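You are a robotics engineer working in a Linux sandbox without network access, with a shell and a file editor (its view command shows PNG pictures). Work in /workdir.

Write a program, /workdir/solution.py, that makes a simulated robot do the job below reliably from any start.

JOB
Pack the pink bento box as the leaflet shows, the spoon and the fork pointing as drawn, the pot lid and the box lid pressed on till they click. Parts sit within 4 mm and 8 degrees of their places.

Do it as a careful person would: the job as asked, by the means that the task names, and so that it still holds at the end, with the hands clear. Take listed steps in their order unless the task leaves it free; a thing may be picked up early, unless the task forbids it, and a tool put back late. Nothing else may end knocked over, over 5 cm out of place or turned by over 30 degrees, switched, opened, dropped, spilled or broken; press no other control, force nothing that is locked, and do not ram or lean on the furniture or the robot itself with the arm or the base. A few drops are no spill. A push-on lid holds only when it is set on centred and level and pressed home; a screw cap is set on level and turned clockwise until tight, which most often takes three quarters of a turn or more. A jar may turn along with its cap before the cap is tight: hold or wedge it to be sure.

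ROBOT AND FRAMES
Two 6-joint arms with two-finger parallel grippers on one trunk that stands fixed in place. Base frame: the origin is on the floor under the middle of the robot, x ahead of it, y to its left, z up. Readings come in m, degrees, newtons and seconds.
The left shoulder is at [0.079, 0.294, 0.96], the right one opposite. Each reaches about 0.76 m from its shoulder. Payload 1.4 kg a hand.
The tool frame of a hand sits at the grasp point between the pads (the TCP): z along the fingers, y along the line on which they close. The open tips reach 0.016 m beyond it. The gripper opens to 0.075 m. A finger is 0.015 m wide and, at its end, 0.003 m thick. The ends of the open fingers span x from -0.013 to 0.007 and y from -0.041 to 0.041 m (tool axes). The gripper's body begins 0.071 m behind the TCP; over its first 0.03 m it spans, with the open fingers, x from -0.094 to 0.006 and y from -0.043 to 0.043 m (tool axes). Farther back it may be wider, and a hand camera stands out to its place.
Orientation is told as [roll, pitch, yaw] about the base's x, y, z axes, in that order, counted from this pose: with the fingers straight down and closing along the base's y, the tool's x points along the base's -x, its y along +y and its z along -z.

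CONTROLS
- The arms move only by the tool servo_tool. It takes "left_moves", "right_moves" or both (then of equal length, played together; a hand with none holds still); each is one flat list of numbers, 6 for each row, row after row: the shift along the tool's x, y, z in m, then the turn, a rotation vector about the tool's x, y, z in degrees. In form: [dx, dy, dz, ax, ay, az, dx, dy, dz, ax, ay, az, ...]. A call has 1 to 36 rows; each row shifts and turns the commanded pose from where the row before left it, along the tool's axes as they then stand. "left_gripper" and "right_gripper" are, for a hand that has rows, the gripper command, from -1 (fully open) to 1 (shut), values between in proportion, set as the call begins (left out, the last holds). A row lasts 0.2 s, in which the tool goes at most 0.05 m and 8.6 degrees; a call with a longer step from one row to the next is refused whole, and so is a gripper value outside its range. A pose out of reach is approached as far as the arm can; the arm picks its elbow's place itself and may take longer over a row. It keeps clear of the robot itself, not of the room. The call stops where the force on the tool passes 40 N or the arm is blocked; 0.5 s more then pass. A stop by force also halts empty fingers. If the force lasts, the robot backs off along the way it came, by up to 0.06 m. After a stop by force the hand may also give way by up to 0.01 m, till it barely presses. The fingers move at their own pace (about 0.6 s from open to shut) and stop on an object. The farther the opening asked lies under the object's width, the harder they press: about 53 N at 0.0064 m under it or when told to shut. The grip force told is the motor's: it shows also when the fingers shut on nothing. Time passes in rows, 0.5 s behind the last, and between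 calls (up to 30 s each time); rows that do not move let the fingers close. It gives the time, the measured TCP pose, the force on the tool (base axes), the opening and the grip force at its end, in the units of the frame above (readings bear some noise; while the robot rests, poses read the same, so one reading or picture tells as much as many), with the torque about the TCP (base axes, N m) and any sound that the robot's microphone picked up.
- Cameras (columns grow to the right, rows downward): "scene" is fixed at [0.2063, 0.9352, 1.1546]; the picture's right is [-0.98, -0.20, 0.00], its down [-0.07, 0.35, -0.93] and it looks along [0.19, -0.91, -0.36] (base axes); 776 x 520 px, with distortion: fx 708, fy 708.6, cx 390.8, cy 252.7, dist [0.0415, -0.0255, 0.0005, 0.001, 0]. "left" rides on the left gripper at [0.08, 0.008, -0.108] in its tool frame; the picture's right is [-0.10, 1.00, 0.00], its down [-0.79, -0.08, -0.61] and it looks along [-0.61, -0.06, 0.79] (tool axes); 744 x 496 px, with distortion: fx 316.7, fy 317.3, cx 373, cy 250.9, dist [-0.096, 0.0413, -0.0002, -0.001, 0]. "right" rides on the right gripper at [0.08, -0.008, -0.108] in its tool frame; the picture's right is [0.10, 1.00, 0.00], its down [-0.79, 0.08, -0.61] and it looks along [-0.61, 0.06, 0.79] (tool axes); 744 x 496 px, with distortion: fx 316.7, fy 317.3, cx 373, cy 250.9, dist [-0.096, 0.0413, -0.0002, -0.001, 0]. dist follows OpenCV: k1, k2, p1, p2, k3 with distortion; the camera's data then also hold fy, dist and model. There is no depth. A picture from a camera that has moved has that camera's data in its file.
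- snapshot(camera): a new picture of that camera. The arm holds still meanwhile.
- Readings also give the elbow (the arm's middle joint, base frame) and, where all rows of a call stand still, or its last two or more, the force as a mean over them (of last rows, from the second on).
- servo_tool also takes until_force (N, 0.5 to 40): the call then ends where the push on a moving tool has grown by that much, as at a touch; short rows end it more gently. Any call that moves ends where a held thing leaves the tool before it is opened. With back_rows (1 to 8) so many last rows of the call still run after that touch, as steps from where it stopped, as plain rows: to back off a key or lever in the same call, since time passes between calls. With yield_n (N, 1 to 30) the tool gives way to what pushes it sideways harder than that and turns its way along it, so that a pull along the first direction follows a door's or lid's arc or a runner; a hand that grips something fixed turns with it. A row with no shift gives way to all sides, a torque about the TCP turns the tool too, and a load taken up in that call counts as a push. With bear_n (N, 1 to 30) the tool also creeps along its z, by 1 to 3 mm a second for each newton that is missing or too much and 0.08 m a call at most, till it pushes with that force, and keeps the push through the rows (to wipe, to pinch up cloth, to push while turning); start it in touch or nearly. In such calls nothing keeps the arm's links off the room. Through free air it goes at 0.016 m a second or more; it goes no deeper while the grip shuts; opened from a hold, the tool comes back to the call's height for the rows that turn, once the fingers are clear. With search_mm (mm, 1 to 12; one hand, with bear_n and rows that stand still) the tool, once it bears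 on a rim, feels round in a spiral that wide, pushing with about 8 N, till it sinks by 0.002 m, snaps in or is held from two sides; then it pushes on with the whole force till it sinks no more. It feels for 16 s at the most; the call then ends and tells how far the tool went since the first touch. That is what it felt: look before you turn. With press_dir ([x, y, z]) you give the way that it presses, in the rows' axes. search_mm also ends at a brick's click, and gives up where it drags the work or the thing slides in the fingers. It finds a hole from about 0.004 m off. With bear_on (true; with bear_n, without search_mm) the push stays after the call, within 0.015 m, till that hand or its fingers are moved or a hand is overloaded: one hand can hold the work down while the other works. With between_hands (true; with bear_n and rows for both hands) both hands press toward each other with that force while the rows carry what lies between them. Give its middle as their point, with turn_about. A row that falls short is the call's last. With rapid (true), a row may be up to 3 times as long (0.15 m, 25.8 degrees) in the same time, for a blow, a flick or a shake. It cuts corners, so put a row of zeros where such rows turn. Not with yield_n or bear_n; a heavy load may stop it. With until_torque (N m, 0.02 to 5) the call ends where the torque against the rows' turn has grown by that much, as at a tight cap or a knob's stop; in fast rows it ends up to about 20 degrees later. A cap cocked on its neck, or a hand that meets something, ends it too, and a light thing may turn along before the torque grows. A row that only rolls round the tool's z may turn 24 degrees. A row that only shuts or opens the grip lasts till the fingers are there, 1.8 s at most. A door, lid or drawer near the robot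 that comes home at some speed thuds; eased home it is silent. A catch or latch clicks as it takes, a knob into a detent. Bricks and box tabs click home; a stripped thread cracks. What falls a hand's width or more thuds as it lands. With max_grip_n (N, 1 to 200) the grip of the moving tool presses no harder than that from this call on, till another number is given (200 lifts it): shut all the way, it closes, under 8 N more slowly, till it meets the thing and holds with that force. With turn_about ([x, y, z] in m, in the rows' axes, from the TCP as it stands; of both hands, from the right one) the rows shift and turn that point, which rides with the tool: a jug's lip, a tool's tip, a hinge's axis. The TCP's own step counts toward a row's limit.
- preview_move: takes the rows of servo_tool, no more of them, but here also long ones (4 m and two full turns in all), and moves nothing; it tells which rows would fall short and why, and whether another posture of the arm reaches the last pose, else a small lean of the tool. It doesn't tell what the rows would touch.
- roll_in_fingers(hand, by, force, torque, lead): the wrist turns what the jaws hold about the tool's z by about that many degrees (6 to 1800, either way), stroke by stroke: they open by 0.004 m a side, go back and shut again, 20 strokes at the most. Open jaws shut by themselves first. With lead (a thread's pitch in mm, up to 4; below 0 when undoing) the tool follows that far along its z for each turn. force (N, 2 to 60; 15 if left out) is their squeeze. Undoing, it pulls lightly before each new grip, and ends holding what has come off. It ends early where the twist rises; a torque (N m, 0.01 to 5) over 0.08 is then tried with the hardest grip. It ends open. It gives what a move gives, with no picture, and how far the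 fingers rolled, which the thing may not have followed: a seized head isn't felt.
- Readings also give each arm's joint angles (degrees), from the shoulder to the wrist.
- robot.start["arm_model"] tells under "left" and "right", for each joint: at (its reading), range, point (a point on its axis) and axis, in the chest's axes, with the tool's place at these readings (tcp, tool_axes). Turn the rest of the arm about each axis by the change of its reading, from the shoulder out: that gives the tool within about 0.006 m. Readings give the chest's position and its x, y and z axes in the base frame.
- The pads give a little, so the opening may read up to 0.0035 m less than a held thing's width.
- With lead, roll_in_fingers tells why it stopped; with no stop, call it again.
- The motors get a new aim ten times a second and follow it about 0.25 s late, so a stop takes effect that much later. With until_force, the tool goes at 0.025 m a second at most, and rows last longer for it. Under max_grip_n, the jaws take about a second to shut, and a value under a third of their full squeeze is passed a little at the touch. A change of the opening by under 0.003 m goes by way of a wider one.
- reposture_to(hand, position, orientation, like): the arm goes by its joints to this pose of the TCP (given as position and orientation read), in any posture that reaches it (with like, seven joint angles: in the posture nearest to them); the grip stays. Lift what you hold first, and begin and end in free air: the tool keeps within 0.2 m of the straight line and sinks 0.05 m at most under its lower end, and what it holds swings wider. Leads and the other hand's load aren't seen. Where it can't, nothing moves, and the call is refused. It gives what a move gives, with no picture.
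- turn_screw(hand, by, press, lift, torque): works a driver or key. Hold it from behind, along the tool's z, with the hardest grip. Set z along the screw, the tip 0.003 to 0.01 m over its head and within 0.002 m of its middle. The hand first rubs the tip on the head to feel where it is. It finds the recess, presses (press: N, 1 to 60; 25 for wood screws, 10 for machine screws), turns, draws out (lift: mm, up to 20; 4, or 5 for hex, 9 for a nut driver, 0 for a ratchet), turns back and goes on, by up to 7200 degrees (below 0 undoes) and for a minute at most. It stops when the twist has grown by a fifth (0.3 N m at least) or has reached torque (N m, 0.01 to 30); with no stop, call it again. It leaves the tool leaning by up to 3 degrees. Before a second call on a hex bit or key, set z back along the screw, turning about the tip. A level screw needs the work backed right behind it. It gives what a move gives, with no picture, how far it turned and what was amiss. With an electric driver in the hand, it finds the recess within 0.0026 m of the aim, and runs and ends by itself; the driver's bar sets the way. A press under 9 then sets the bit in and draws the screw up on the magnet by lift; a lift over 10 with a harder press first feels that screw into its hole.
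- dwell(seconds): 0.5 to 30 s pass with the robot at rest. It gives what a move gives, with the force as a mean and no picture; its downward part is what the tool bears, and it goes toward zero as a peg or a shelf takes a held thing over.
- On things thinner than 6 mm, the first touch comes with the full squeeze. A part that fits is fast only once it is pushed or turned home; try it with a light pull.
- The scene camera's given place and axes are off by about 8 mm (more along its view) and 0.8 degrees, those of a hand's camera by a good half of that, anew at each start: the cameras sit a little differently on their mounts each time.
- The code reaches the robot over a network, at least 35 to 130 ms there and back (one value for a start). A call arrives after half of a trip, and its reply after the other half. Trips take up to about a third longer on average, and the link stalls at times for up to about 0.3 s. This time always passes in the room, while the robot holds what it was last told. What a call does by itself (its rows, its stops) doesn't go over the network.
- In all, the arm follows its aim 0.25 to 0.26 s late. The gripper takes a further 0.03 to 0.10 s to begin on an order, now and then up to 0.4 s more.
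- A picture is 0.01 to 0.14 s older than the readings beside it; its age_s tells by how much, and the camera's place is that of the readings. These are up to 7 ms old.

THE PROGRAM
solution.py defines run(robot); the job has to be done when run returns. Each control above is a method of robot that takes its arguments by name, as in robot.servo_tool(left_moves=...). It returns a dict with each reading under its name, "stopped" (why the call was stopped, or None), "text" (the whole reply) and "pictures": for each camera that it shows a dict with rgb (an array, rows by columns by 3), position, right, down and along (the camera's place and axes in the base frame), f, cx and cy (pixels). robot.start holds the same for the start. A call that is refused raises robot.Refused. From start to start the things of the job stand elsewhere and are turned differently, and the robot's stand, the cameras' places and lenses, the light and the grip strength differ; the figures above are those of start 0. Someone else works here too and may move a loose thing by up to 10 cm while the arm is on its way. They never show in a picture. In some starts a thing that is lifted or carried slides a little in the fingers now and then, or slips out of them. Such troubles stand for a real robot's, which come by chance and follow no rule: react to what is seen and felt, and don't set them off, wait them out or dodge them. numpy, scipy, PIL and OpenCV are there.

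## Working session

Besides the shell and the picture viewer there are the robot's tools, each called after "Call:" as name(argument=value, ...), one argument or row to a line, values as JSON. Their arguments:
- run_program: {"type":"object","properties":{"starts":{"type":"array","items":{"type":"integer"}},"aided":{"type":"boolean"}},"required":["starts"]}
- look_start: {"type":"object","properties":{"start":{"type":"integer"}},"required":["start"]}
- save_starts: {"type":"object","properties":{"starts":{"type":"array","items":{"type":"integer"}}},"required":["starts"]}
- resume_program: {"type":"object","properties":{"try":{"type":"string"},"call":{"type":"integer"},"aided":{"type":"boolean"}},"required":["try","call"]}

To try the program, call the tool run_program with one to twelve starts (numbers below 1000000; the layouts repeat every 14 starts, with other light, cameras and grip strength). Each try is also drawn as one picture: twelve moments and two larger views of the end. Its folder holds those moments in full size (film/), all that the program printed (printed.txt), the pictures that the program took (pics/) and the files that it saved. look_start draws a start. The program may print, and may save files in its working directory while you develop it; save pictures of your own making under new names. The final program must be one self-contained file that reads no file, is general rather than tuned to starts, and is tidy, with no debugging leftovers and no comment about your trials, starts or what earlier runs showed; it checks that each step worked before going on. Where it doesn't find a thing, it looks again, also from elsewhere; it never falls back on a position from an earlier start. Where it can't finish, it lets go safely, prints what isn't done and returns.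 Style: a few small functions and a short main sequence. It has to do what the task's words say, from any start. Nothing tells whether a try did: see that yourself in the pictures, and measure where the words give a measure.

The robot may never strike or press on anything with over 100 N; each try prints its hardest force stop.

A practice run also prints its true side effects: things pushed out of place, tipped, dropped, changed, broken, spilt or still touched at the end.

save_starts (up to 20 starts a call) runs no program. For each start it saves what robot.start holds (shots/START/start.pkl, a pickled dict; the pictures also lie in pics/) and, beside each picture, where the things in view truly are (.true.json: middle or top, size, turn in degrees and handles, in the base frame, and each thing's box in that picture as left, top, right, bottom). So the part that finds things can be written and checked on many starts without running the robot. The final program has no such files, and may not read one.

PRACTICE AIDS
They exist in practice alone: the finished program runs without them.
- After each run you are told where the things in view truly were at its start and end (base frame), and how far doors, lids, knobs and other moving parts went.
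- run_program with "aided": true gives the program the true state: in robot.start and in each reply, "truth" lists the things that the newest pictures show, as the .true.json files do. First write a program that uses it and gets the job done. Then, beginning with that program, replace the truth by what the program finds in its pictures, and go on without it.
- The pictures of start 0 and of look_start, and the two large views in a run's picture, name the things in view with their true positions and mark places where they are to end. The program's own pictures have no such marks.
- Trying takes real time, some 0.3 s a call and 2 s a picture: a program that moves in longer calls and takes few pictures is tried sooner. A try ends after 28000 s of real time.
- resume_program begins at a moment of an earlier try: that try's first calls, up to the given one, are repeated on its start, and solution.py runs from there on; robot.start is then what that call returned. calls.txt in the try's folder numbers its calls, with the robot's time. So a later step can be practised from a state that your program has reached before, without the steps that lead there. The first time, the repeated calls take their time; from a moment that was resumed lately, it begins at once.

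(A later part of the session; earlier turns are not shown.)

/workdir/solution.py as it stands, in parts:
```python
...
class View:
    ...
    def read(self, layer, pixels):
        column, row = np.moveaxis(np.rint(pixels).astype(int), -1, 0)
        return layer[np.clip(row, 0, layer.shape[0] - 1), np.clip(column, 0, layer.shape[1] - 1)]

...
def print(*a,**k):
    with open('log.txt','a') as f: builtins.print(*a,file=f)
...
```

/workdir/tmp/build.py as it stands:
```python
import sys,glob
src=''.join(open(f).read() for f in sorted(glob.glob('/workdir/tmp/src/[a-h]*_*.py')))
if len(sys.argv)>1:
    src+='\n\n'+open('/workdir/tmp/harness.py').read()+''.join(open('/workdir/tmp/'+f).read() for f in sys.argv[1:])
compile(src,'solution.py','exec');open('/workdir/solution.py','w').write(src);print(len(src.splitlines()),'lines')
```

Call:
run_program(
  starts=[115,87,73,59,45,17,88,32],
  aided=true,
)

```text
start 115: the program ran to its end; ended at 272 s after 169 calls; force stops 0; side effects: none; picture: runs/062_start115/film.png
truly, at the start (base frame, m): pink bento box middle [0.501, -0.09, 0.774], turned 147.0 degrees; long white divider middle [0.669, 0.192, 0.763], turned -99.0 degrees; short teal divider middle [0.586, 0.117, 0.767], turned -90.0 degrees; rice roll middle [0.506, 0.292, 0.763], turned -135.0 degrees; rice roll middle [0.568, 0.394, 0.759], turned 82.0 degrees; rice roll middle [0.506, 0.161, 0.763], turned 174.0 degrees; rice roll middle [0.322, 0.362, 0.759], turned 5.0 degrees; yellow fluted cup middle [0.534, 0.088, 0.76], turned -55.0 degrees; cherry tomato middle [0.341, -0.141, 0.757], turned 115.0 degrees; white sauce pot middle [0.495, 0.371, 0.755], turned -154.0 degrees; cream cutlery deck middle [0.398, -0.317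, 0.757], turned -90.0 degrees; blue baby spoon middle [0.398, -0.443, 0.755], turned -180.0 degrees; orange baby fork middle [0.634, -0.481, 0.751], turned -159.0 degrees; green pot lid middle [0.405, 0.364, 0.753], turned -154.0 degrees; teal bento lid middle [0.544, -0.317, 0.762], turned -90.0 degrees; blue tray middle [0.471, 0.185, 0.752], turned -90.0 degrees
truly, at the end (base frame, m): pink bento box middle [0.415, -0.056, 0.774], turned 180.0 degrees; long white divider middle [0.415, -0.056, 0.767], turned 90.0 degrees; short teal divider middle [0.586, 0.117, 0.767], turned -90.0 degrees; rice roll middle [0.506, 0.292, 0.763], turned -135.0 degrees; rice roll middle [0.568, 0.394, 0.759], turned 82.0 degrees; rice roll middle [0.506, 0.161, 0.763], turned 174.0 degrees; rice roll middle [0.322, 0.362, 0.759], turned 5.0 degrees; yellow fluted cup middle [0.534, 0.088, 0.76], turned -55.0 degrees; cherry tomato middle [0.417, 0.25, 0.761], turned -144.0 degrees; white sauce pot middle [0.495, 0.371, 0.755], turned -154.0 degrees; cream cutlery deck middle [0.398, -0.317, 0.757], turned -90.0 degrees; blue baby spoon middle [0.398, -0.443, 0.755], turned -180.0 degrees; orange baby fork middle [0.634, -0.481, 0.751], turned -159.0 degrees; green pot lid middle [0.405, 0.364, 0.753], turned -154.0 degrees; teal bento lid middle [0.544, -0.317, 0.762], turned -90.0 degrees; yellow tray middle [0.471, -0.345, 0.751], turned -90.0 degrees

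start 87: the program ran to its end; ended at 257 s after 159 calls; force stops 0; side effects: none; picture: runs/062_start87/film.png
truly, at the start (base frame, m): pink bento box middle [0.501, -0.09, 0.774], turned 147.0 degrees; long white divider middle [0.669, 0.192, 0.763], turned -99.0 degrees; short teal divider middle [0.586, 0.117, 0.767], turned -90.0 degrees; rice roll middle [0.506, 0.292, 0.763], turned -135.0 degrees; rice roll middle [0.568, 0.394, 0.759], turned 82.0 degrees; rice roll middle [0.506, 0.161, 0.763], turned 174.0 degrees; rice roll middle [0.321, 0.362, 0.759], turned 5.0 degrees; yellow fluted cup middle [0.534, 0.088, 0.76], turned -55.0 degrees; cherry tomato middle [0.341, -0.141, 0.757], turned 115.0 degrees; white sauce pot middle [0.495, 0.371, 0.755], turned -154.0 degrees; cream cutlery deck middle [0.398, -0.317, 0.757], turned -90.0 degrees; blue baby spoon middle [0.398, -0.443, 0.755], turned -180.0 degrees; orange baby fork middle [0.634, -0.481, 0.751], turned -159.0 degrees; green pot lid middle [0.405, 0.364, 0.753], turned -154.0 degrees; teal bento lid middle [0.544, -0.317, 0.762], turned -90.0 degrees; yellow tray middle [0.471, -0.345, 0.751], turned -90.0 degrees
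truly, at the end (base frame, m): pink bento box middle [0.415, -0.055, 0.774], turned -180.0 degrees; long white divider middle [0.414, -0.056, 0.767], turned 90.0 degrees; short teal divider middle [0.586, 0.117, 0.767], turned -90.0 degrees; rice roll middle [0.506, 0.292, 0.763], turned -135.0 degrees; rice roll middle [0.568, 0.394, 0.759], turned 82.0 degrees; rice roll middle [0.506, 0.161, 0.763], turned 174.0 degrees; rice roll middle [0.321, 0.362, 0.759], turned 5.0 degrees; yellow fluted cup middle [0.534, 0.088, 0.76], turned -55.0 degrees; cherry tomato middle [0.419, 0.249, 0.761], turned -145.0 degrees; white sauce pot middle [0.495, 0.371, 0.755], turned -154.0 degrees; cream cutlery deck middle [0.398, -0.317, 0.757], turned -90.0 degrees; blue baby spoon middle [0.398, -0.443, 0.755], turned -180.0 degrees; orange baby fork middle [0.634, -0.481, 0.751], turned -159.0 degrees; green pot lid middle [0.405, 0.364, 0.753], turned -154.0 degrees; teal bento lid middle [0.544, -0.317, 0.762], turned -90.0 degrees; yellow tray middle [0.471, -0.345, 0.751], turned -90.0 degrees

start 73: the program ran to its end; ended at 251 s after 158 calls; force stops 0; side effects: none; picture: runs/062_start73/film.png
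truly, at the start (base frame, m): pink bento box middle [0.501, -0.09, 0.774], turned 147.0 degrees; long white divider middle [0.669, 0.192, 0.763], turned -99.0 degrees; short teal divider middle [0.586, 0.117, 0.767], turned -90.0 degrees; rice roll middle [0.506, 0.292, 0.763], turned -135.0 degrees; rice roll middle [0.568, 0.394, 0.759], turned 82.0 degrees; rice roll middle [0.506, 0.161, 0.763], turned 174.0 degrees; rice roll middle [0.322, 0.362, 0.759], turned 5.0 degrees; yellow fluted cup middle [0.534, 0.088, 0.76], turned -55.0 degrees; cherry tomato middle [0.341, -0.141, 0.757], turned 115.0 degrees; white sauce pot middle [0.495, 0.371, 0.755], turned -154.0 degrees; cream cutlery deck middle [0.398, -0.317, 0.757], turned -90.0 degrees; blue baby spoon middle [0.398, -0.443, 0.755], turned -180.0 degrees; orange baby fork middle [0.634, -0.481, 0.751], turned -159.0 degrees; green pot lid middle [0.405, 0.364, 0.753], turned -154.0 degrees; teal bento lid middle [0.544, -0.317, 0.762], turned -90.0 degrees; blue tray middle [0.471, 0.185, 0.752], turned -90.0 degrees
truly, at the end (base frame, m): pink bento box middle [0.412, -0.059, 0.774], turned 179.0 degrees; long white divider middle [0.411, -0.059, 0.767], turned 89.0 degrees; short teal divider middle [0.586, 0.117, 0.767], turned -90.0 degrees; rice roll middle [0.506, 0.292, 0.763], turned -135.0 degrees; rice roll middle [0.568, 0.394, 0.759], turned 82.0 degrees; rice roll middle [0.506, 0.161, 0.763], turned 174.0 degrees; rice roll middle [0.322, 0.362, 0.759], turned 5.0 degrees; yellow fluted cup middle [0.534, 0.088, 0.76], turned -55.0 degrees; cherry tomato middle [0.418, 0.249, 0.761], turned -145.0 degrees; white sauce pot middle [0.495, 0.371, 0.755], turned -154.0 degrees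; cream cutlery deck middle [0.398, -0.317, 0.757], turned -90.0 degrees; blue baby spoon middle [0.398, -0.443, 0.755], turned -180.0 degrees; orange baby fork middle [0.634, -0.481, 0.751], turned -159.0 degrees; green pot lid middle [0.405, 0.364, 0.753], turned -154.0 degrees; teal bento lid middle [0.544, -0.317, 0.762], turned -90.0 degrees; yellow tray middle [0.471, -0.345, 0.751], turned -90.0 degrees

start 59: the program ran to its end; ended at 267 s after 162 calls; force stops 0; side effects: none; picture: runs/062_start59/film.png
truly, at the start (base frame, m): pink bento box middle [0.501, -0.09, 0.774], turned 147.0 degrees; long white divider middle [0.669, 0.192, 0.763], turned -99.0 degrees; short teal divider middle [0.586, 0.117, 0.767], turned -90.0 degrees; rice roll middle [0.506, 0.292, 0.763], turned -135.0 degrees; rice roll middle [0.568, 0.394, 0.759], turned 82.0 degrees; rice roll middle [0.506, 0.161, 0.763], turned 174.0 degrees; rice roll middle [0.322, 0.362, 0.759], turned 5.0 degrees; yellow fluted cup middle [0.534, 0.088, 0.76], turned -55.0 degrees; cherry tomato middle [0.341, -0.141, 0.757], turned 115.0 degrees; white sauce pot middle [0.495, 0.371, 0.755], turned -154.0 degrees; cream cutlery deck middle [0.398, -0.317, 0.757], turned -90.0 degrees; blue baby spoon middle [0.398, -0.443, 0.755], turned -180.0 degrees; orange baby fork middle [0.634, -0.481, 0.751], turned -159.0 degrees; green pot lid middle [0.405, 0.364, 0.753], turned -154.0 degrees; teal bento lid middle [0.544, -0.317, 0.762], turned -90.0 degrees; yellow tray middle [0.471, -0.345, 0.751], turned -90.0 degrees
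truly, at the end (base frame, m): pink bento box middle [0.413, -0.059, 0.774], turned 179.0 degrees; long white divider middle [0.413, -0.059, 0.767], turned 89.0 degrees; short teal divider middle [0.586, 0.117, 0.767], turned -90.0 degrees; rice roll middle [0.506, 0.292, 0.763], turned -135.0 degrees; rice roll middle [0.568, 0.394, 0.759], turned 82.0 degrees; rice roll middle [0.506, 0.161, 0.763], turned 174.0 degrees; rice roll middle [0.322, 0.362, 0.759], turned 5.0 degrees; yellow fluted cup middle [0.534, 0.088, 0.76], turned -55.0 degrees; cherry tomato middle [0.417, 0.25, 0.761], turned -146.0 degrees; white sauce pot middle [0.495, 0.371, 0.755], turned -154.0 degrees; cream cutlery deck middle [0.398, -0.317, 0.757], turned -90.0 degrees; blue baby spoon middle [0.398, -0.443, 0.755], turned -180.0 degrees; orange baby fork middle [0.634, -0.481, 0.751], turned -159.0 degrees; green pot lid middle [0.405, 0.364, 0.753], turned -154.0 degrees; teal bento lid middle [0.544, -0.317, 0.762], turned -90.0 degrees; yellow tray middle [0.471, -0.345, 0.751], turned -90.0 degrees

start 45: the program ran to its end; ended at 265 s after 162 calls; force stops 0; side effects: none; picture: runs/062_start45/film.png
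truly, at the start (base frame, m): pink bento box middle [0.501, -0.09, 0.774], turned 147.0 degrees; long white divider middle [0.669, 0.192, 0.763], turned -99.0 degrees; short teal divider middle [0.586, 0.117, 0.767], turned -90.0 degrees; rice roll middle [0.506, 0.292, 0.763], turned -135.0 degrees; rice roll middle [0.568, 0.394, 0.759], turned 82.0 degrees; rice roll middle [0.506, 0.161, 0.763], turned 174.0 degrees; rice roll middle [0.322, 0.362, 0.759], turned 5.0 degrees; yellow fluted cup middle [0.534, 0.088, 0.76], turned -55.0 degrees; cherry tomato middle [0.341, -0.141, 0.757], turned 115.0 degrees; white sauce pot middle [0.495, 0.371, 0.755], turned -154.0 degrees; cream cutlery deck middle [0.398, -0.317, 0.757], turned -90.0 degrees; blue baby spoon middle [0.398, -0.443, 0.755], turned -180.0 degrees; orange baby fork middle [0.634, -0.481, 0.751], turned -159.0 degrees; green pot lid middle [0.405, 0.364, 0.753], turned -154.0 degrees; teal bento lid middle [0.544, -0.317, 0.762], turned -90.0 degrees; blue tray middle [0.471, 0.185, 0.752], turned -90.0 degrees
truly, at the end (base frame, m): pink bento box middle [0.412, -0.061, 0.774], turned 179.0 degrees; long white divider middle [0.411, -0.062, 0.767], turned 88.0 degrees; short teal divider middle [0.586, 0.117, 0.767], turned -90.0 degrees; rice roll middle [0.506, 0.292, 0.763], turned -135.0 degrees; rice roll middle [0.568, 0.394, 0.759], turned 82.0 degrees; rice roll middle [0.506, 0.161, 0.763], turned 174.0 degrees; rice roll middle [0.322, 0.362, 0.759], turned 5.0 degrees; yellow fluted cup middle [0.534, 0.088, 0.76], turned -55.0 degrees; cherry tomato middle [0.419, 0.251, 0.761], turned -144.0 degrees; white sauce pot middle [0.495, 0.371, 0.755], turned -154.0 degrees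; cream cutlery deck middle [0.398, -0.317, 0.757], turned -90.0 degrees; blue baby spoon middle [0.398, -0.443, 0.755], turned -180.0 degrees; orange baby fork middle [0.634, -0.481, 0.751], turned -159.0 degrees; green pot lid middle [0.405, 0.364, 0.753], turned -154.0 degrees; teal bento lid middle [0.544, -0.317, 0.762], turned -90.0 degrees; yellow tray middle [0.471, -0.345, 0.751], turned -90.0 degrees

start 17: the program ran to its end; ended at 258 s after 157 calls; force stops 0; side effects: none; picture: runs/062_start17/film.png
truly, at the start (base frame, m): pink bento box middle [0.501, -0.09, 0.774], turned 147.0 degrees; long white divider middle [0.669, 0.192, 0.763], turned -99.0 degrees; short teal divider middle [0.586, 0.117, 0.767], turned -90.0 degrees; rice roll middle [0.506, 0.292, 0.763], turned -135.0 degrees; rice roll middle [0.568, 0.394, 0.759], turned 82.0 degrees; rice roll middle [0.506, 0.161, 0.763], turned 174.0 degrees; rice roll middle [0.322, 0.362, 0.759], turned 5.0 degrees; yellow fluted cup middle [0.534, 0.088, 0.76], turned -55.0 degrees; cherry tomato middle [0.341, -0.141, 0.757], turned 115.0 degrees; white sauce pot middle [0.495, 0.371, 0.755], turned -154.0 degrees; cream cutlery deck middle [0.398, -0.317, 0.757], turned -90.0 degrees; blue baby spoon middle [0.398, -0.443, 0.755], turned -180.0 degrees; orange baby fork middle [0.634, -0.481, 0.751], turned -159.0 degrees; green pot lid middle [0.405, 0.364, 0.753], turned -154.0 degrees; teal bento lid middle [0.544, -0.317, 0.762], turned -90.0 degrees; blue tray middle [0.471, 0.185, 0.752], turned -90.0 degrees
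truly, at the end (base frame, m): pink bento box middle [0.414, -0.057, 0.774], turned 179.0 degrees; long white divider middle [0.414, -0.057, 0.767], turned 89.0 degrees; short teal divider middle [0.586, 0.117, 0.767], turned -90.0 degrees; rice roll middle [0.506, 0.292, 0.763], turned -135.0 degrees; rice roll middle [0.568, 0.394, 0.759], turned 82.0 degrees; rice roll middle [0.506, 0.161, 0.763], turned 174.0 degrees; rice roll middle [0.322, 0.362, 0.759], turned 5.0 degrees; yellow fluted cup middle [0.534, 0.088, 0.76], turned -55.0 degrees; cherry tomato middle [0.419, 0.249, 0.761], turned -145.0 degrees; white sauce pot middle [0.495, 0.371, 0.755], turned -154.0 degrees; cream cutlery deck middle [0.398, -0.317, 0.757], turned -90.0 degrees; blue baby spoon middle [0.398, -0.443, 0.755], turned -180.0 degrees; orange baby fork middle [0.634, -0.481, 0.751], turned -159.0 degrees; green pot lid middle [0.405, 0.364, 0.753], turned -154.0 degrees; teal bento lid middle [0.544, -0.317, 0.762], turned -90.0 degrees; yellow tray middle [0.471, -0.345, 0.751], turned -90.0 degrees

start 88: the program ran to its end; ended at 295 s after 186 calls; force stops 0; side effects: none; picture: runs/062_start88/film.png
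truly, at the start (base frame, m): pink bento box middle [0.507, 0.064, 0.774], turned 86.0 degrees; long white divider middle [0.697, 0.409, 0.763], turned -83.0 degrees; short teal divider middle [0.586, 0.267, 0.767], turned -90.0 degrees; rice roll middle [0.42, 0.51, 0.759], turned 172.0 degrees; rice roll middle [0.365, 0.265, 0.763], turned -80.0 degrees; rice roll middle [0.353, 0.037, 0.759], turned 92.0 degrees; rice roll middle [0.53, 0.412, 0.763], turned 179.0 degrees; yellow fluted cup middle [0.395, 0.112, 0.756], turned -31.0 degrees; cherry tomato middle [0.617, 0.085, 0.757], turned 1.0 degrees; white sauce pot middle [0.317, 0.513, 0.755], turned -177.0 degrees; cream cutlery deck middle [0.398, -0.167, 0.757], turned -90.0 degrees; blue baby spoon middle [0.398, -0.293, 0.755], turned -180.0 degrees; orange baby fork middle [0.582, -0.347, 0.751], turned -10.0 degrees; green pot lid middle [0.474, 0.4, 0.757], turned -77.0 degrees; teal bento lid middle [0.544, -0.167, 0.762], turned -90.0 degrees; yellow tray middle [0.471, -0.195, 0.751], turned -90.0 degrees
truly, at the end (base frame, m): pink bento box middle [0.422, 0.045, 0.774], turned -179.0 degrees; long white divider middle [0.423, 0.044, 0.767], turned 91.0 degrees; short teal divider middle [0.586, 0.267, 0.767], turned -90.0 degrees; rice roll middle [0.42, 0.51, 0.759], turned 172.0 degrees; rice roll middle [0.365, 0.265, 0.763], turned -80.0 degrees; rice roll middle [0.434, 0.264, 0.763], turned -127.0 degrees; rice roll middle [0.53, 0.412, 0.763], turned 179.0 degrees; yellow fluted cup middle [0.413, 0.334, 0.76], turned 59.0 degrees; cherry tomato middle [0.617, 0.085, 0.757], turned 1.0 degrees; white sauce pot middle [0.317, 0.513, 0.755], turned -177.0 degrees; cream cutlery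 deck middle [0.398, -0.167, 0.757], turned -90.0 degrees; blue baby spoon middle [0.398, -0.293, 0.755], turned -180.0 degrees; orange baby fork middle [0.582, -0.347, 0.751], turned -10.0 degrees; green pot lid middle [0.474, 0.4, 0.757], turned -77.0 degrees; teal bento lid middle [0.544, -0.167, 0.762], turned -90.0 degrees; blue tray middle [0.471, 0.335, 0.752], turned -90.0 degrees

start 32: the program ran to its end; ended at 350 s after 232 calls; force stops 0; side effects: none; picture: runs/062_start32/film.png
truly, at the start (base frame, m): pink bento box middle [0.507, 0.064, 0.774], turned 86.0 degrees; long white divider middle [0.698, 0.408, 0.763], turned -83.0 degrees; short teal divider middle [0.586, 0.267, 0.767], turned -90.0 degrees; rice roll middle [0.42, 0.51, 0.759], turned 172.0 degrees; rice roll middle [0.365, 0.265, 0.763], turned -80.0 degrees; rice roll middle [0.353, 0.037, 0.759], turned 92.0 degrees; rice roll middle [0.53, 0.412, 0.763], turned 179.0 degrees; yellow fluted cup middle [0.395, 0.112, 0.756], turned -31.0 degrees; cherry tomato middle [0.617, 0.085, 0.757], turned 1.0 degrees; white sauce pot middle [0.317, 0.513, 0.755], turned -177.0 degrees; cream cutlery deck middle [0.398, -0.167, 0.757], turned -90.0 degrees; blue baby spoon middle [0.398, -0.293, 0.755], turned -180.0 degrees; orange baby fork middle [0.582, -0.347, 0.751], turned -10.0 degrees; green pot lid middle [0.474, 0.4, 0.757], turned -77.0 degrees; teal bento lid middle [0.544, -0.167, 0.762], turned -90.0 degrees; blue tray middle [0.471, 0.335, 0.752], turned -90.0 degrees
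truly, at the end (base frame, m): pink bento box middle [0.413, 0.04, 0.774], turned -179.0 degrees; long white divider middle [0.413, 0.04, 0.767], turned 91.0 degrees; short teal divider middle [0.586, 0.267, 0.767], turned -90.0 degrees; rice roll middle [0.42, 0.51, 0.759], turned 172.0 degrees; rice roll middle [0.434, 0.265, 0.763], turned -147.0 degrees; rice roll middle [0.53, 0.412, 0.763], turned 179.0 degrees; cherry tomato middle [0.617, 0.085, 0.757], turned 1.0 degrees; white sauce pot middle [0.317, 0.513, 0.755], turned -177.0 degrees; cream cutlery deck middle [0.398, -0.167, 0.757], turned -90.0 degrees; blue baby spoon middle [0.398, -0.293, 0.755], turned -180.0 degrees; orange baby fork middle [0.582, -0.347, 0.751], turned -10.0 degrees; green pot lid middle [0.474, 0.4, 0.757], turned -77.0 degrees; teal bento lid middle [0.544, -0.167, 0.762], turned -90.0 degrees; blue tray middle [0.471, 0.335, 0.752], turned -90.0 degrees; yellow tray middle [0.471, -0.195, 0.751], turned -90.0 degrees
```

```bash
cd /workdir/runs; for s in 115 87 73 59 45 17 88 32; do echo "== $s"; sed -n '/== step 0/,$p' 062_start$s/log.txt | grep -E "plan |gripped|Trying|END|!!|goT z2.0|FAIL" | cut -c1-130; done; echo; sed -n '/== step 0/,$p' 062_start115/log.txt | head -22 | cut -c1-190
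```

```text
== 115
  plan long divider left 5.8 [666. 221. 782. -98.  20.  35.] b51 -> 0.4 [384. -35. 784.  -0.  20.   0.] b66 STOP
   [99] gripped w 2.2 slid [-0.3 0.0 -2.5 -0.0 -0.1 -0.0]
   [111] goT z2.0 off [-0.5 -1.3 5.9 0.1 0.0 -0.1] F [0.4 -0.5 4.4] w 2.2
   [112] goT z2.0 off [0.8 0.5 5.7 0.1 0.0 0.1] F [-0.8 0.7 3.9] w 2.2
   [114] goT z2.0 off [0.9 0.2 6.0 -0.1 -0.2 0.1] F [0.1 -0.8 4.9] w 2.2
   [115] goT z2.0 off [0.1 -1.0 6.2 -0.1 -0.2 -0.0] F [-0.3 -0.5 4.2] w 2.2
   [117] goT z2.0 off [-0.7 -0.6 5.8 -0.0 -0.1 0.0] F [0.1 -0.1 5.5] w 2.2
   [118] goT z2.0 off [0.1 0.2 5.7 -0.0 -0.1 0.0] F [0.0 -0.8 4.8] w 2.2
  plan long divider right 0.1 [384. -35. 784.  -0.  20.   0.] b86 -> 0.1 [415. -86. 788.  90.  20.   0.] b83 
Trying again: the long divider is not where it was.
  plan long divider right 0.4 [387. -35. 788.  -0.   5.   0.] b67 -> 0.5 [415. -83. 788.  90.   5.   0.] b71 
   [144] gripped w 2.2 slid [0.9 -0.0 1.1 0.0 0.2 0.0]
  END long divider [0.0 0.0 0.0] yaw 0.0 tilt 0
== 87
  plan long divider left 5.8 [664. 222. 782. -98.  20.  35.] b51 -> 0.4 [384. -35. 784.  -0.  20.   0.] b66 STOP
   [97] gripped w 2.4 slid [-2.8 0.0 -5.2 -0.0 -0.1 -0.0]
   [109] goT z2.0 off [-0.3 1.3 8.3 0.1 0.1 -0.0] F [0.1 0.1 8.0] w 2.4
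   [110] goT z2.0 off [-1.0 0.4 8.6 0.1 0.1 -0.1] F [-0.6 0.6 7.4] w 2.4
   [112] goT z2.0 off [-0.7 0.2 8.6 -0.1 -0.0 -0.1] F [0.4 -0.6 8.3] w 2.4
   [113] goT z2.0 off [-0.1 0.7 8.5 -0.1 -0.1 0.0] F [-0.1 0.1 5.9] w 2.4
   [115] goT z2.0 off [0.4 0.4 8.5 0.0 -0.1 0.0] F [-1.6 0.9 6.2] w 2.4
   [116] goT z2.0 off [-0.1 -0.5 8.6 -0.1 -0.1 -0.2] F [-0.8 1.0 5.5] w 2.4
  plan long divider right 0.1 [384. -35. 784.  -0.  20.   0.] b86 -> 0.1 [415. -86. 788.  90.  20.   0.] b83 
   [134] gripped w 2.1 slid [-0.5 0.0 0.7 -0.0 0.0 -0.0]
  END long divider [1.0 1.0 0.0] yaw 0.0 tilt 0
== 73
  plan long divider left 5.8 [667. 221. 782. -99.  20.  35.] b50 -> 0.4 [384. -35. 784.  -0.  20.   0.] b66 STOP
   [97] gripped w 2.1 slid [-0.8 0.0 -4.1 -0.0 0.1 -0.0]
   [109] goT z2.0 off [0.2 -1.0 6.7 -0.1 -0.1 -0.1] F [-0.4 -0.6 5.2] w 2.1
   [110] goT z2.0 off [1.1 -0.1 6.7 -0.1 -0.1 0.1] F [0.1 -1.4 4.9] w 2.1
   [112] goT z2.0 off [1.2 -0.2 6.8 -0.3 -0.2 0.1] F [-1.1 1.2 2.6] w 2.1
   [113] goT z2.0 off [0.7 -0.7 6.8 -0.3 -0.2 0.0] F [-1.1 0.4 3.5] w 2.1
   [115] goT z2.0 off [1.1 -0.2 6.7 -0.3 -0.1 0.1] F [0.6 -1.0 4.2] w 2.1
   [116] goT z2.0 off [1.0 -0.4 6.7 -0.2 -0.1 0.0] F [0.1 -1.2 3.9] w 2.1
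  plan long divider right 0.1 [384. -35. 784.  -0.  20.   0.] b86 -> 0.1 [415. -86. 788.  90.  20.   0.] b83 
   [133] gripped w 2.1 slid [0.9 0.0 0.7 -0.0 0.3 -0.0]
  END long divider [1.0 0.0 0.0] yaw 0.0 tilt 0
== 59
  plan long divider left 5.8 [667. 222. 782. -98.  20.  35.] b50 -> 0.4 [384. -35. 784.  -0.  20.   0.] b66 STOP
   [101] gripped w 2.5 slid [-1.0 0.0 -5.8 -0.0 0.0 -0.0]
   [113] goT z2.0 off [-1.3 -0.3 5.3 0.1 0.1 -0.3] F [0.3 -0.2 4.8] w 2.5
   [114] goT z2.0 off [-0.3 0.4 5.2 -0.0 -0.0 -0.1] F [-0.5 0.3 3.1] w 2.5
   [116] goT z2.0 off [-0.2 0.7 5.4 -0.0 -0.0 0.0] F [-1.4 1.6 2.3] w 2.5
   [117] goT z2.0 off [-0.7 -0.1 5.5 -0.0 -0.0 -0.1] F [-0.4 0.5 2.8] w 2.5
   [119] goT z2.0 off [-0.4 -0.2 5.2 -0.0 -0.1 -0.1] F [-0.2 0.3 5.2] w 2.5
   [120] goT z2.0 off [0.1 -0.0 5.2 -0.0 -0.1 0.0] F [-1.7 1.3 3.7] w 2.5
  plan long divider right 0.1 [384. -35. 784.  -0.  20.   0.] b86 -> 0.1 [415. -86. 788.  90.  20.   0.] b83 
   [137] gripped w 2.3 slid [-0.0 0.0 0.2 -0.0 -0.3 -0.0]
  END long divider [0.0 0.0 0.0] yaw 0.0 tilt 0
== 45
  plan long divider left 5.8 [667. 221. 782. -99.  20.  35.] b51 -> 0.4 [384. -35. 784.  -0.  20.   0.] b66 STOP
   [101] gripped w 2.0 slid [-1.7 0.0 -2.3 -0.0 -0.1 -0.0]
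   [113] goT z2.0 off [0.9 0.5 7.2 0.0 0.0 0.1] F [0.0 0.9 3.4] w 2.0
   [114] goT z2.0 off [0.0 -0.8 7.7 0.0 -0.1 -0.1] F [0.3 -1.4 5.4] w 2.0
   [116] goT z2.0 off [0.8 -0.4 7.5 -0.1 -0.1 -0.0] F [0.7 -0.4 4.8] w 2.0
   [117] goT z2.0 off [0.3 -0.9 7.3 -0.1 -0.1 -0.0] F [-1.5 0.2 6.1] w 2.0
   [119] goT z2.0 off [0.7 -0.8 7.4 -0.2 -0.2 -0.1] F [0.2 -1.8 7.5] w 2.0
   [120] goT z2.0 off [0.8 -1.0 7.4 -0.2 -0.3 -0.1] F [-0.5 -0.2 5.9] w 2.0
  plan long divider right 0.1 [384. -35. 784.  -0.  20.   0.] b86 -> 0.1 [415. -86. 788.  90.  20.   0.] b83 
   [137] gripped w 2.0 slid [1.1 0.0 0.6 -0.0 0.2 -0.0]
  END long divider [1.0 1.0 0.0] yaw -1.0 tilt 0
== 17
  plan long divider left 5.8 [667. 223. 782. -98.  20.  35.] b51 -> 0.4 [384. -35. 784.  -0.  20.   0.] b66 STOP
   [96] gripped w 2.2 slid [-2.2 0.0 -7.0 -0.0 0.2 -0.0]
   [108] goT z2.0 off [-0.0 1.2 5.7 0.2 0.1 -0.5] F [-3.1 3.0 2.0] w 2.2
   [109] goT z2.0 off [-0.5 0.8 5.9 0.2 0.0 -0.3] F [-1.4 0.8 2.5] w 2.2
   [111] goT z2.0 off [0.9 -1.3 6.3 -0.2 -0.2 0.2] F [-1.1 1.8 2.5] w 2.2
   [112] goT z2.0 off [1.3 -1.0 6.4 -0.3 -0.1 0.1] F [1.3 0.6 4.2] w 2.2
   [114] goT z2.0 off [1.0 -1.2 6.1 -0.2 -0.1 0.0] F [-0.5 1.1 4.4] w 2.2
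   [115] goT z2.0 off [1.4 -1.0 6.3 -0.2 -0.2 0.1] F [-0.1 1.0 2.9] w 2.2
  plan long divider right 0.1 [384. -35. 784.  -0.  20.   0.] b86 -> 0.1 [415. -86. 788.  90.  20.   0.] b83 
   [132] gripped w 2.0 slid [0.2 0.0 1.3 -0.0 0.2 -0.0]
  END long divider [0.0 -0.0 0.0] yaw 0.0 tilt 0
== 88
  plan long divider left 6.3 [698. 380. 782.  97.  15. -35.] b37 -> 0.1 [380. 155. 784.  -0.  15.   0.] b102 STOP
   [132] gripped w 2.3 slid [0.3 0.0 -4.4 0.0 0.1 0.0]
   [145] goT z2.0 off [0.9 -0.2 2.9 0.0 -0.1 0.0] F [0.8 -0.4 2.3] w 2.4
  plan long divider left 0.1 [379. 155. 784.  -0.  20.   0.] b108 -> 0.1 [420.  76. 788. -90.  20.   0.] b81 
   [161] gripped w 2.2 slid [0.2 0.0 -0.2 0.0 0.1 0.0]
  END long divider [-1.0 1.0 0.0] yaw 0.0 tilt 0
== 32
  plan long divider left 6.2 [697. 377. 782.  96.  15. -35.] b38 -> 0.1 [380. 150. 784.  -0.  15.   0.] b102 STOP
   [155] gripped w 2.2 slid [-1.0 0.0 -4.1 0.0 -0.0 0.0]
   [169] goT z2.0 off [1.2 -0.5 3.8 -0.0 -0.3 -0.0] F [1.3 0.0 3.9] w 2.2
   [170] goT z2.0 off [1.3 0.3 3.6 -0.1 -0.1 0.0] F [-1.9 1.0 2.1] w 2.2
   [172] goT z2.0 off [0.5 -0.5 3.7 -0.1 -0.0 0.0] F [-1.0 0.8 3.2] w 2.2
   [173] goT z2.0 off [0.5 -0.7 3.7 -0.1 -0.1 -0.1] F [-0.7 1.1 2.9] w 2.2
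   [175] goT z2.0 off [0.3 0.5 3.6 -0.0 -0.0 0.3] F [-1.4 -0.2 3.5] w 2.2
   [176] goT z2.0 off [0.2 -0.4 3.6 -0.0 0.1 -0.0] F [0.4 0.8 3.5] w 2.2
  plan long divider left 0.1 [379. 150. 784.  -0.  20.   0.] b108 -> 0.1 [415.  71. 788. -90.  20.   0.] b82 
   [192] gripped w 2.0 slid [0.1 0.0 -0.7 0.0 -0.1 0.0]
Trying again: the long divider does not slip in.
  END long divider [0.0 0.0 0.0] yaw 0.0 tilt 0

== step 0 long divider call 85 t=151 cpu=62
  plan long divider left 5.8 [666. 221. 782. -98.  20.  35.] b51 -> 0.4 [384. -35. 784.  -0.  20.   0.] b66 STOP
   [88] fit long divider 0.90/1.00 moved [-0.8 -5.6 -2.6 0.2 -0.3 -0.2] true [-3.2 -5.1 -2.6 0.2 -0.3 0.3] tilt 0
   [90] fit long divider 0.71/0.94 moved [0.0 2.0 -0.0 -0.4 0.0 -0.6] true [-3.2 -3.2 -2.6 -0.2 -0.3 -0.3] tilt 0
   [94] fit long divider 0.64/1.00 moved [-0.0 0.4 0.0 -0.5 -0.0 0.9] true [-3.3 -2.8 -2.5 -0.7 -0.3 0.6] tilt 0
   [99] gripped w 2.2 slid [-0.3 0.0 -2.5 -0.0 -0.1 -0.0]
   [103] look 0.41,0.41,0.41/0.45 [1.1 0.1 0.7 0.1 -0.2 -0.1] true [0.2 1.8 2.6 0.0 0.7 -0.1] tilt 3 off [0.8 -2.8 31.6 -0.0 -0.7 -0.1] F [-1.6 1.6 -0.3] w 2.2
   [104] go z25.0 x0.0 off [-0.7 -0.9 24.5 0.1 -0.3 0.1] F [-1.9 3.1 -0.3] w 2.2
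   [105] go z25.0 x0.0 off [-1.2 1.9 23.7 0.5 0.1 0.2] F [0.1 0.0 -0.1] w 2.2
   [106] go z25.0 x0.0 off [2.8 -0.5 24.6 -0.2 -0.4 0.0] F [0.7 -2.0 -0.4] w 2.2
   [107] look 0.30,0.30,0.30/0.48 [0.0 -0.0 0.0 0.0 0.0 0.0] true [-0.8 0.5 2.6 0.2 0.4 0.0] tilt 2 off [2.8 -0.5 24.6 -0.2 -0.4 0.0] F [0.7 -2.0 -0.4] w 2.2
   [108] go z19.0 x0.0 off [0.4 -0.4 20.7 -0.2 -0.1 -0.1] F [0.1 0.1 0.4] w 2.2
   [109] go z13.0 off [-1.4 1.2 12.6 0.3 0.3 0.1] F [-0.9 0.5 0.7] w 2.2
   [110] go z8.0 off [1.7 -0.1 8.7 -0.0 -0.1 -0.1] F [0.2 -0.7 0.4] w 2.2
   [111] goT z2.0 off [-0.5 -1.3 5.9 0.1 0.0 -0.1] F [0.4 -0.5 4.4] w 2.2
   [112] goT z2.0 off [0.8 0.5 5.7 0.1 0.0 0.1] F [-0.8 0.7 3.9] w 2.2
   [113] go z6.0 off [-0.1 -1.4 6.6 -0.2 -0.2 -0.1] F [2.0 -1.2 0.3] w 2.2
   [114] goT z2.0 off [0.9 0.2 6.0 -0.1 -0.2 0.1] F [0.1 -0.8 4.9] w 2.2
   [115] goT z2.0 off [0.1 -1.0 6.2 -0.1 -0.2 -0.0] F [-0.3 -0.5 4.2] w 2.2
   [116] go z6.0 off [0.6 0.6 6.7 -0.0 -0.1 0.1] F [0.3 -1.4 -1.2] w 2.2
   [117] goT z2.0 off [-0.7 -0.6 5.8 -0.0 -0.1 0.0] F [0.1 -0.1 5.5] w 2.2
   [118] goT z2.0 off [0.1 0.2 5.7 -0.0 -0.1 0.0] F [0.0 -0.8 4.8] w 2.2
```

```bash
cd /workdir/tmp; python build.py; cp ../solution.py final_v5.py; rm -rf src_v5; cp -r src src_v5; diff final_v4.py final_v5.py; grep -n -E "pickle|truth|open\(|SPY" ../solution.py; python - <<'E'
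import ast,re
s=open('/workdir/solution.py').read();t=ast.parse(s)
names=set()
for n in ast.walk(t):
    if isinstance(n,(ast.FunctionDef,ast.ClassDef)): names.add(n.name)
    elif isinstance(n,ast.alias): names.add((n.asname or n.name).split('.')[0])
    elif isinstance(n,ast.Name) and isinstance(n.ctx,ast.Store): names.add(n.id)
print('used once:',[n for n in names if len(re.findall(r'\b'+n+r'\b',s))<2],'longest line',max(map(len,s.splitlines())))
E
```

```text
1550 lines
1012c1012,1013
<     loosely = prior = doubt(6, 2, 0.5, 4)
---
>     loosely = doubt(6, 2, 0.5, 4)
>     prior, good = loosely, 0.6
1015c1016
<         prior = loosely * np.diag([1e-4, 1, 1e-3, 1, 1e-2, 1])  # seen edge-on, it only shows how it lies across
---
>         prior, good = loosely * np.diag([1e-4, 1, 1e-3, 1, 1e-2, 1]), 0.42  # seen edge-on, it only shows how it lies across
1017c1018
<     if best.score < 0.6 or best.seen < enough:
---
>     if best.score < good or best.seen < enough:
1053a1055
>     sink = thing.kind.size[2] * (1 - way.turn[2, 2])  # the mm by which its top sinks as the fingers tip it
1063c1065
<     for heights, leeway, close in (((35, 20, 8), 0.02, False), ((3, 0), 0.008, True)):
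---
>     for heights, leeway, close in (((35, 20, 8), 0.02, False), ((3 - sink, -sink), 0.008, True)):
1077a1080,1081
>     for wider in (11, 4) * int(sink > 2):  # a quick grip would flick it out
>         arm.send([STILL] * 2, way.width + wider * MM)
used once: ['run'] longest line 137
```

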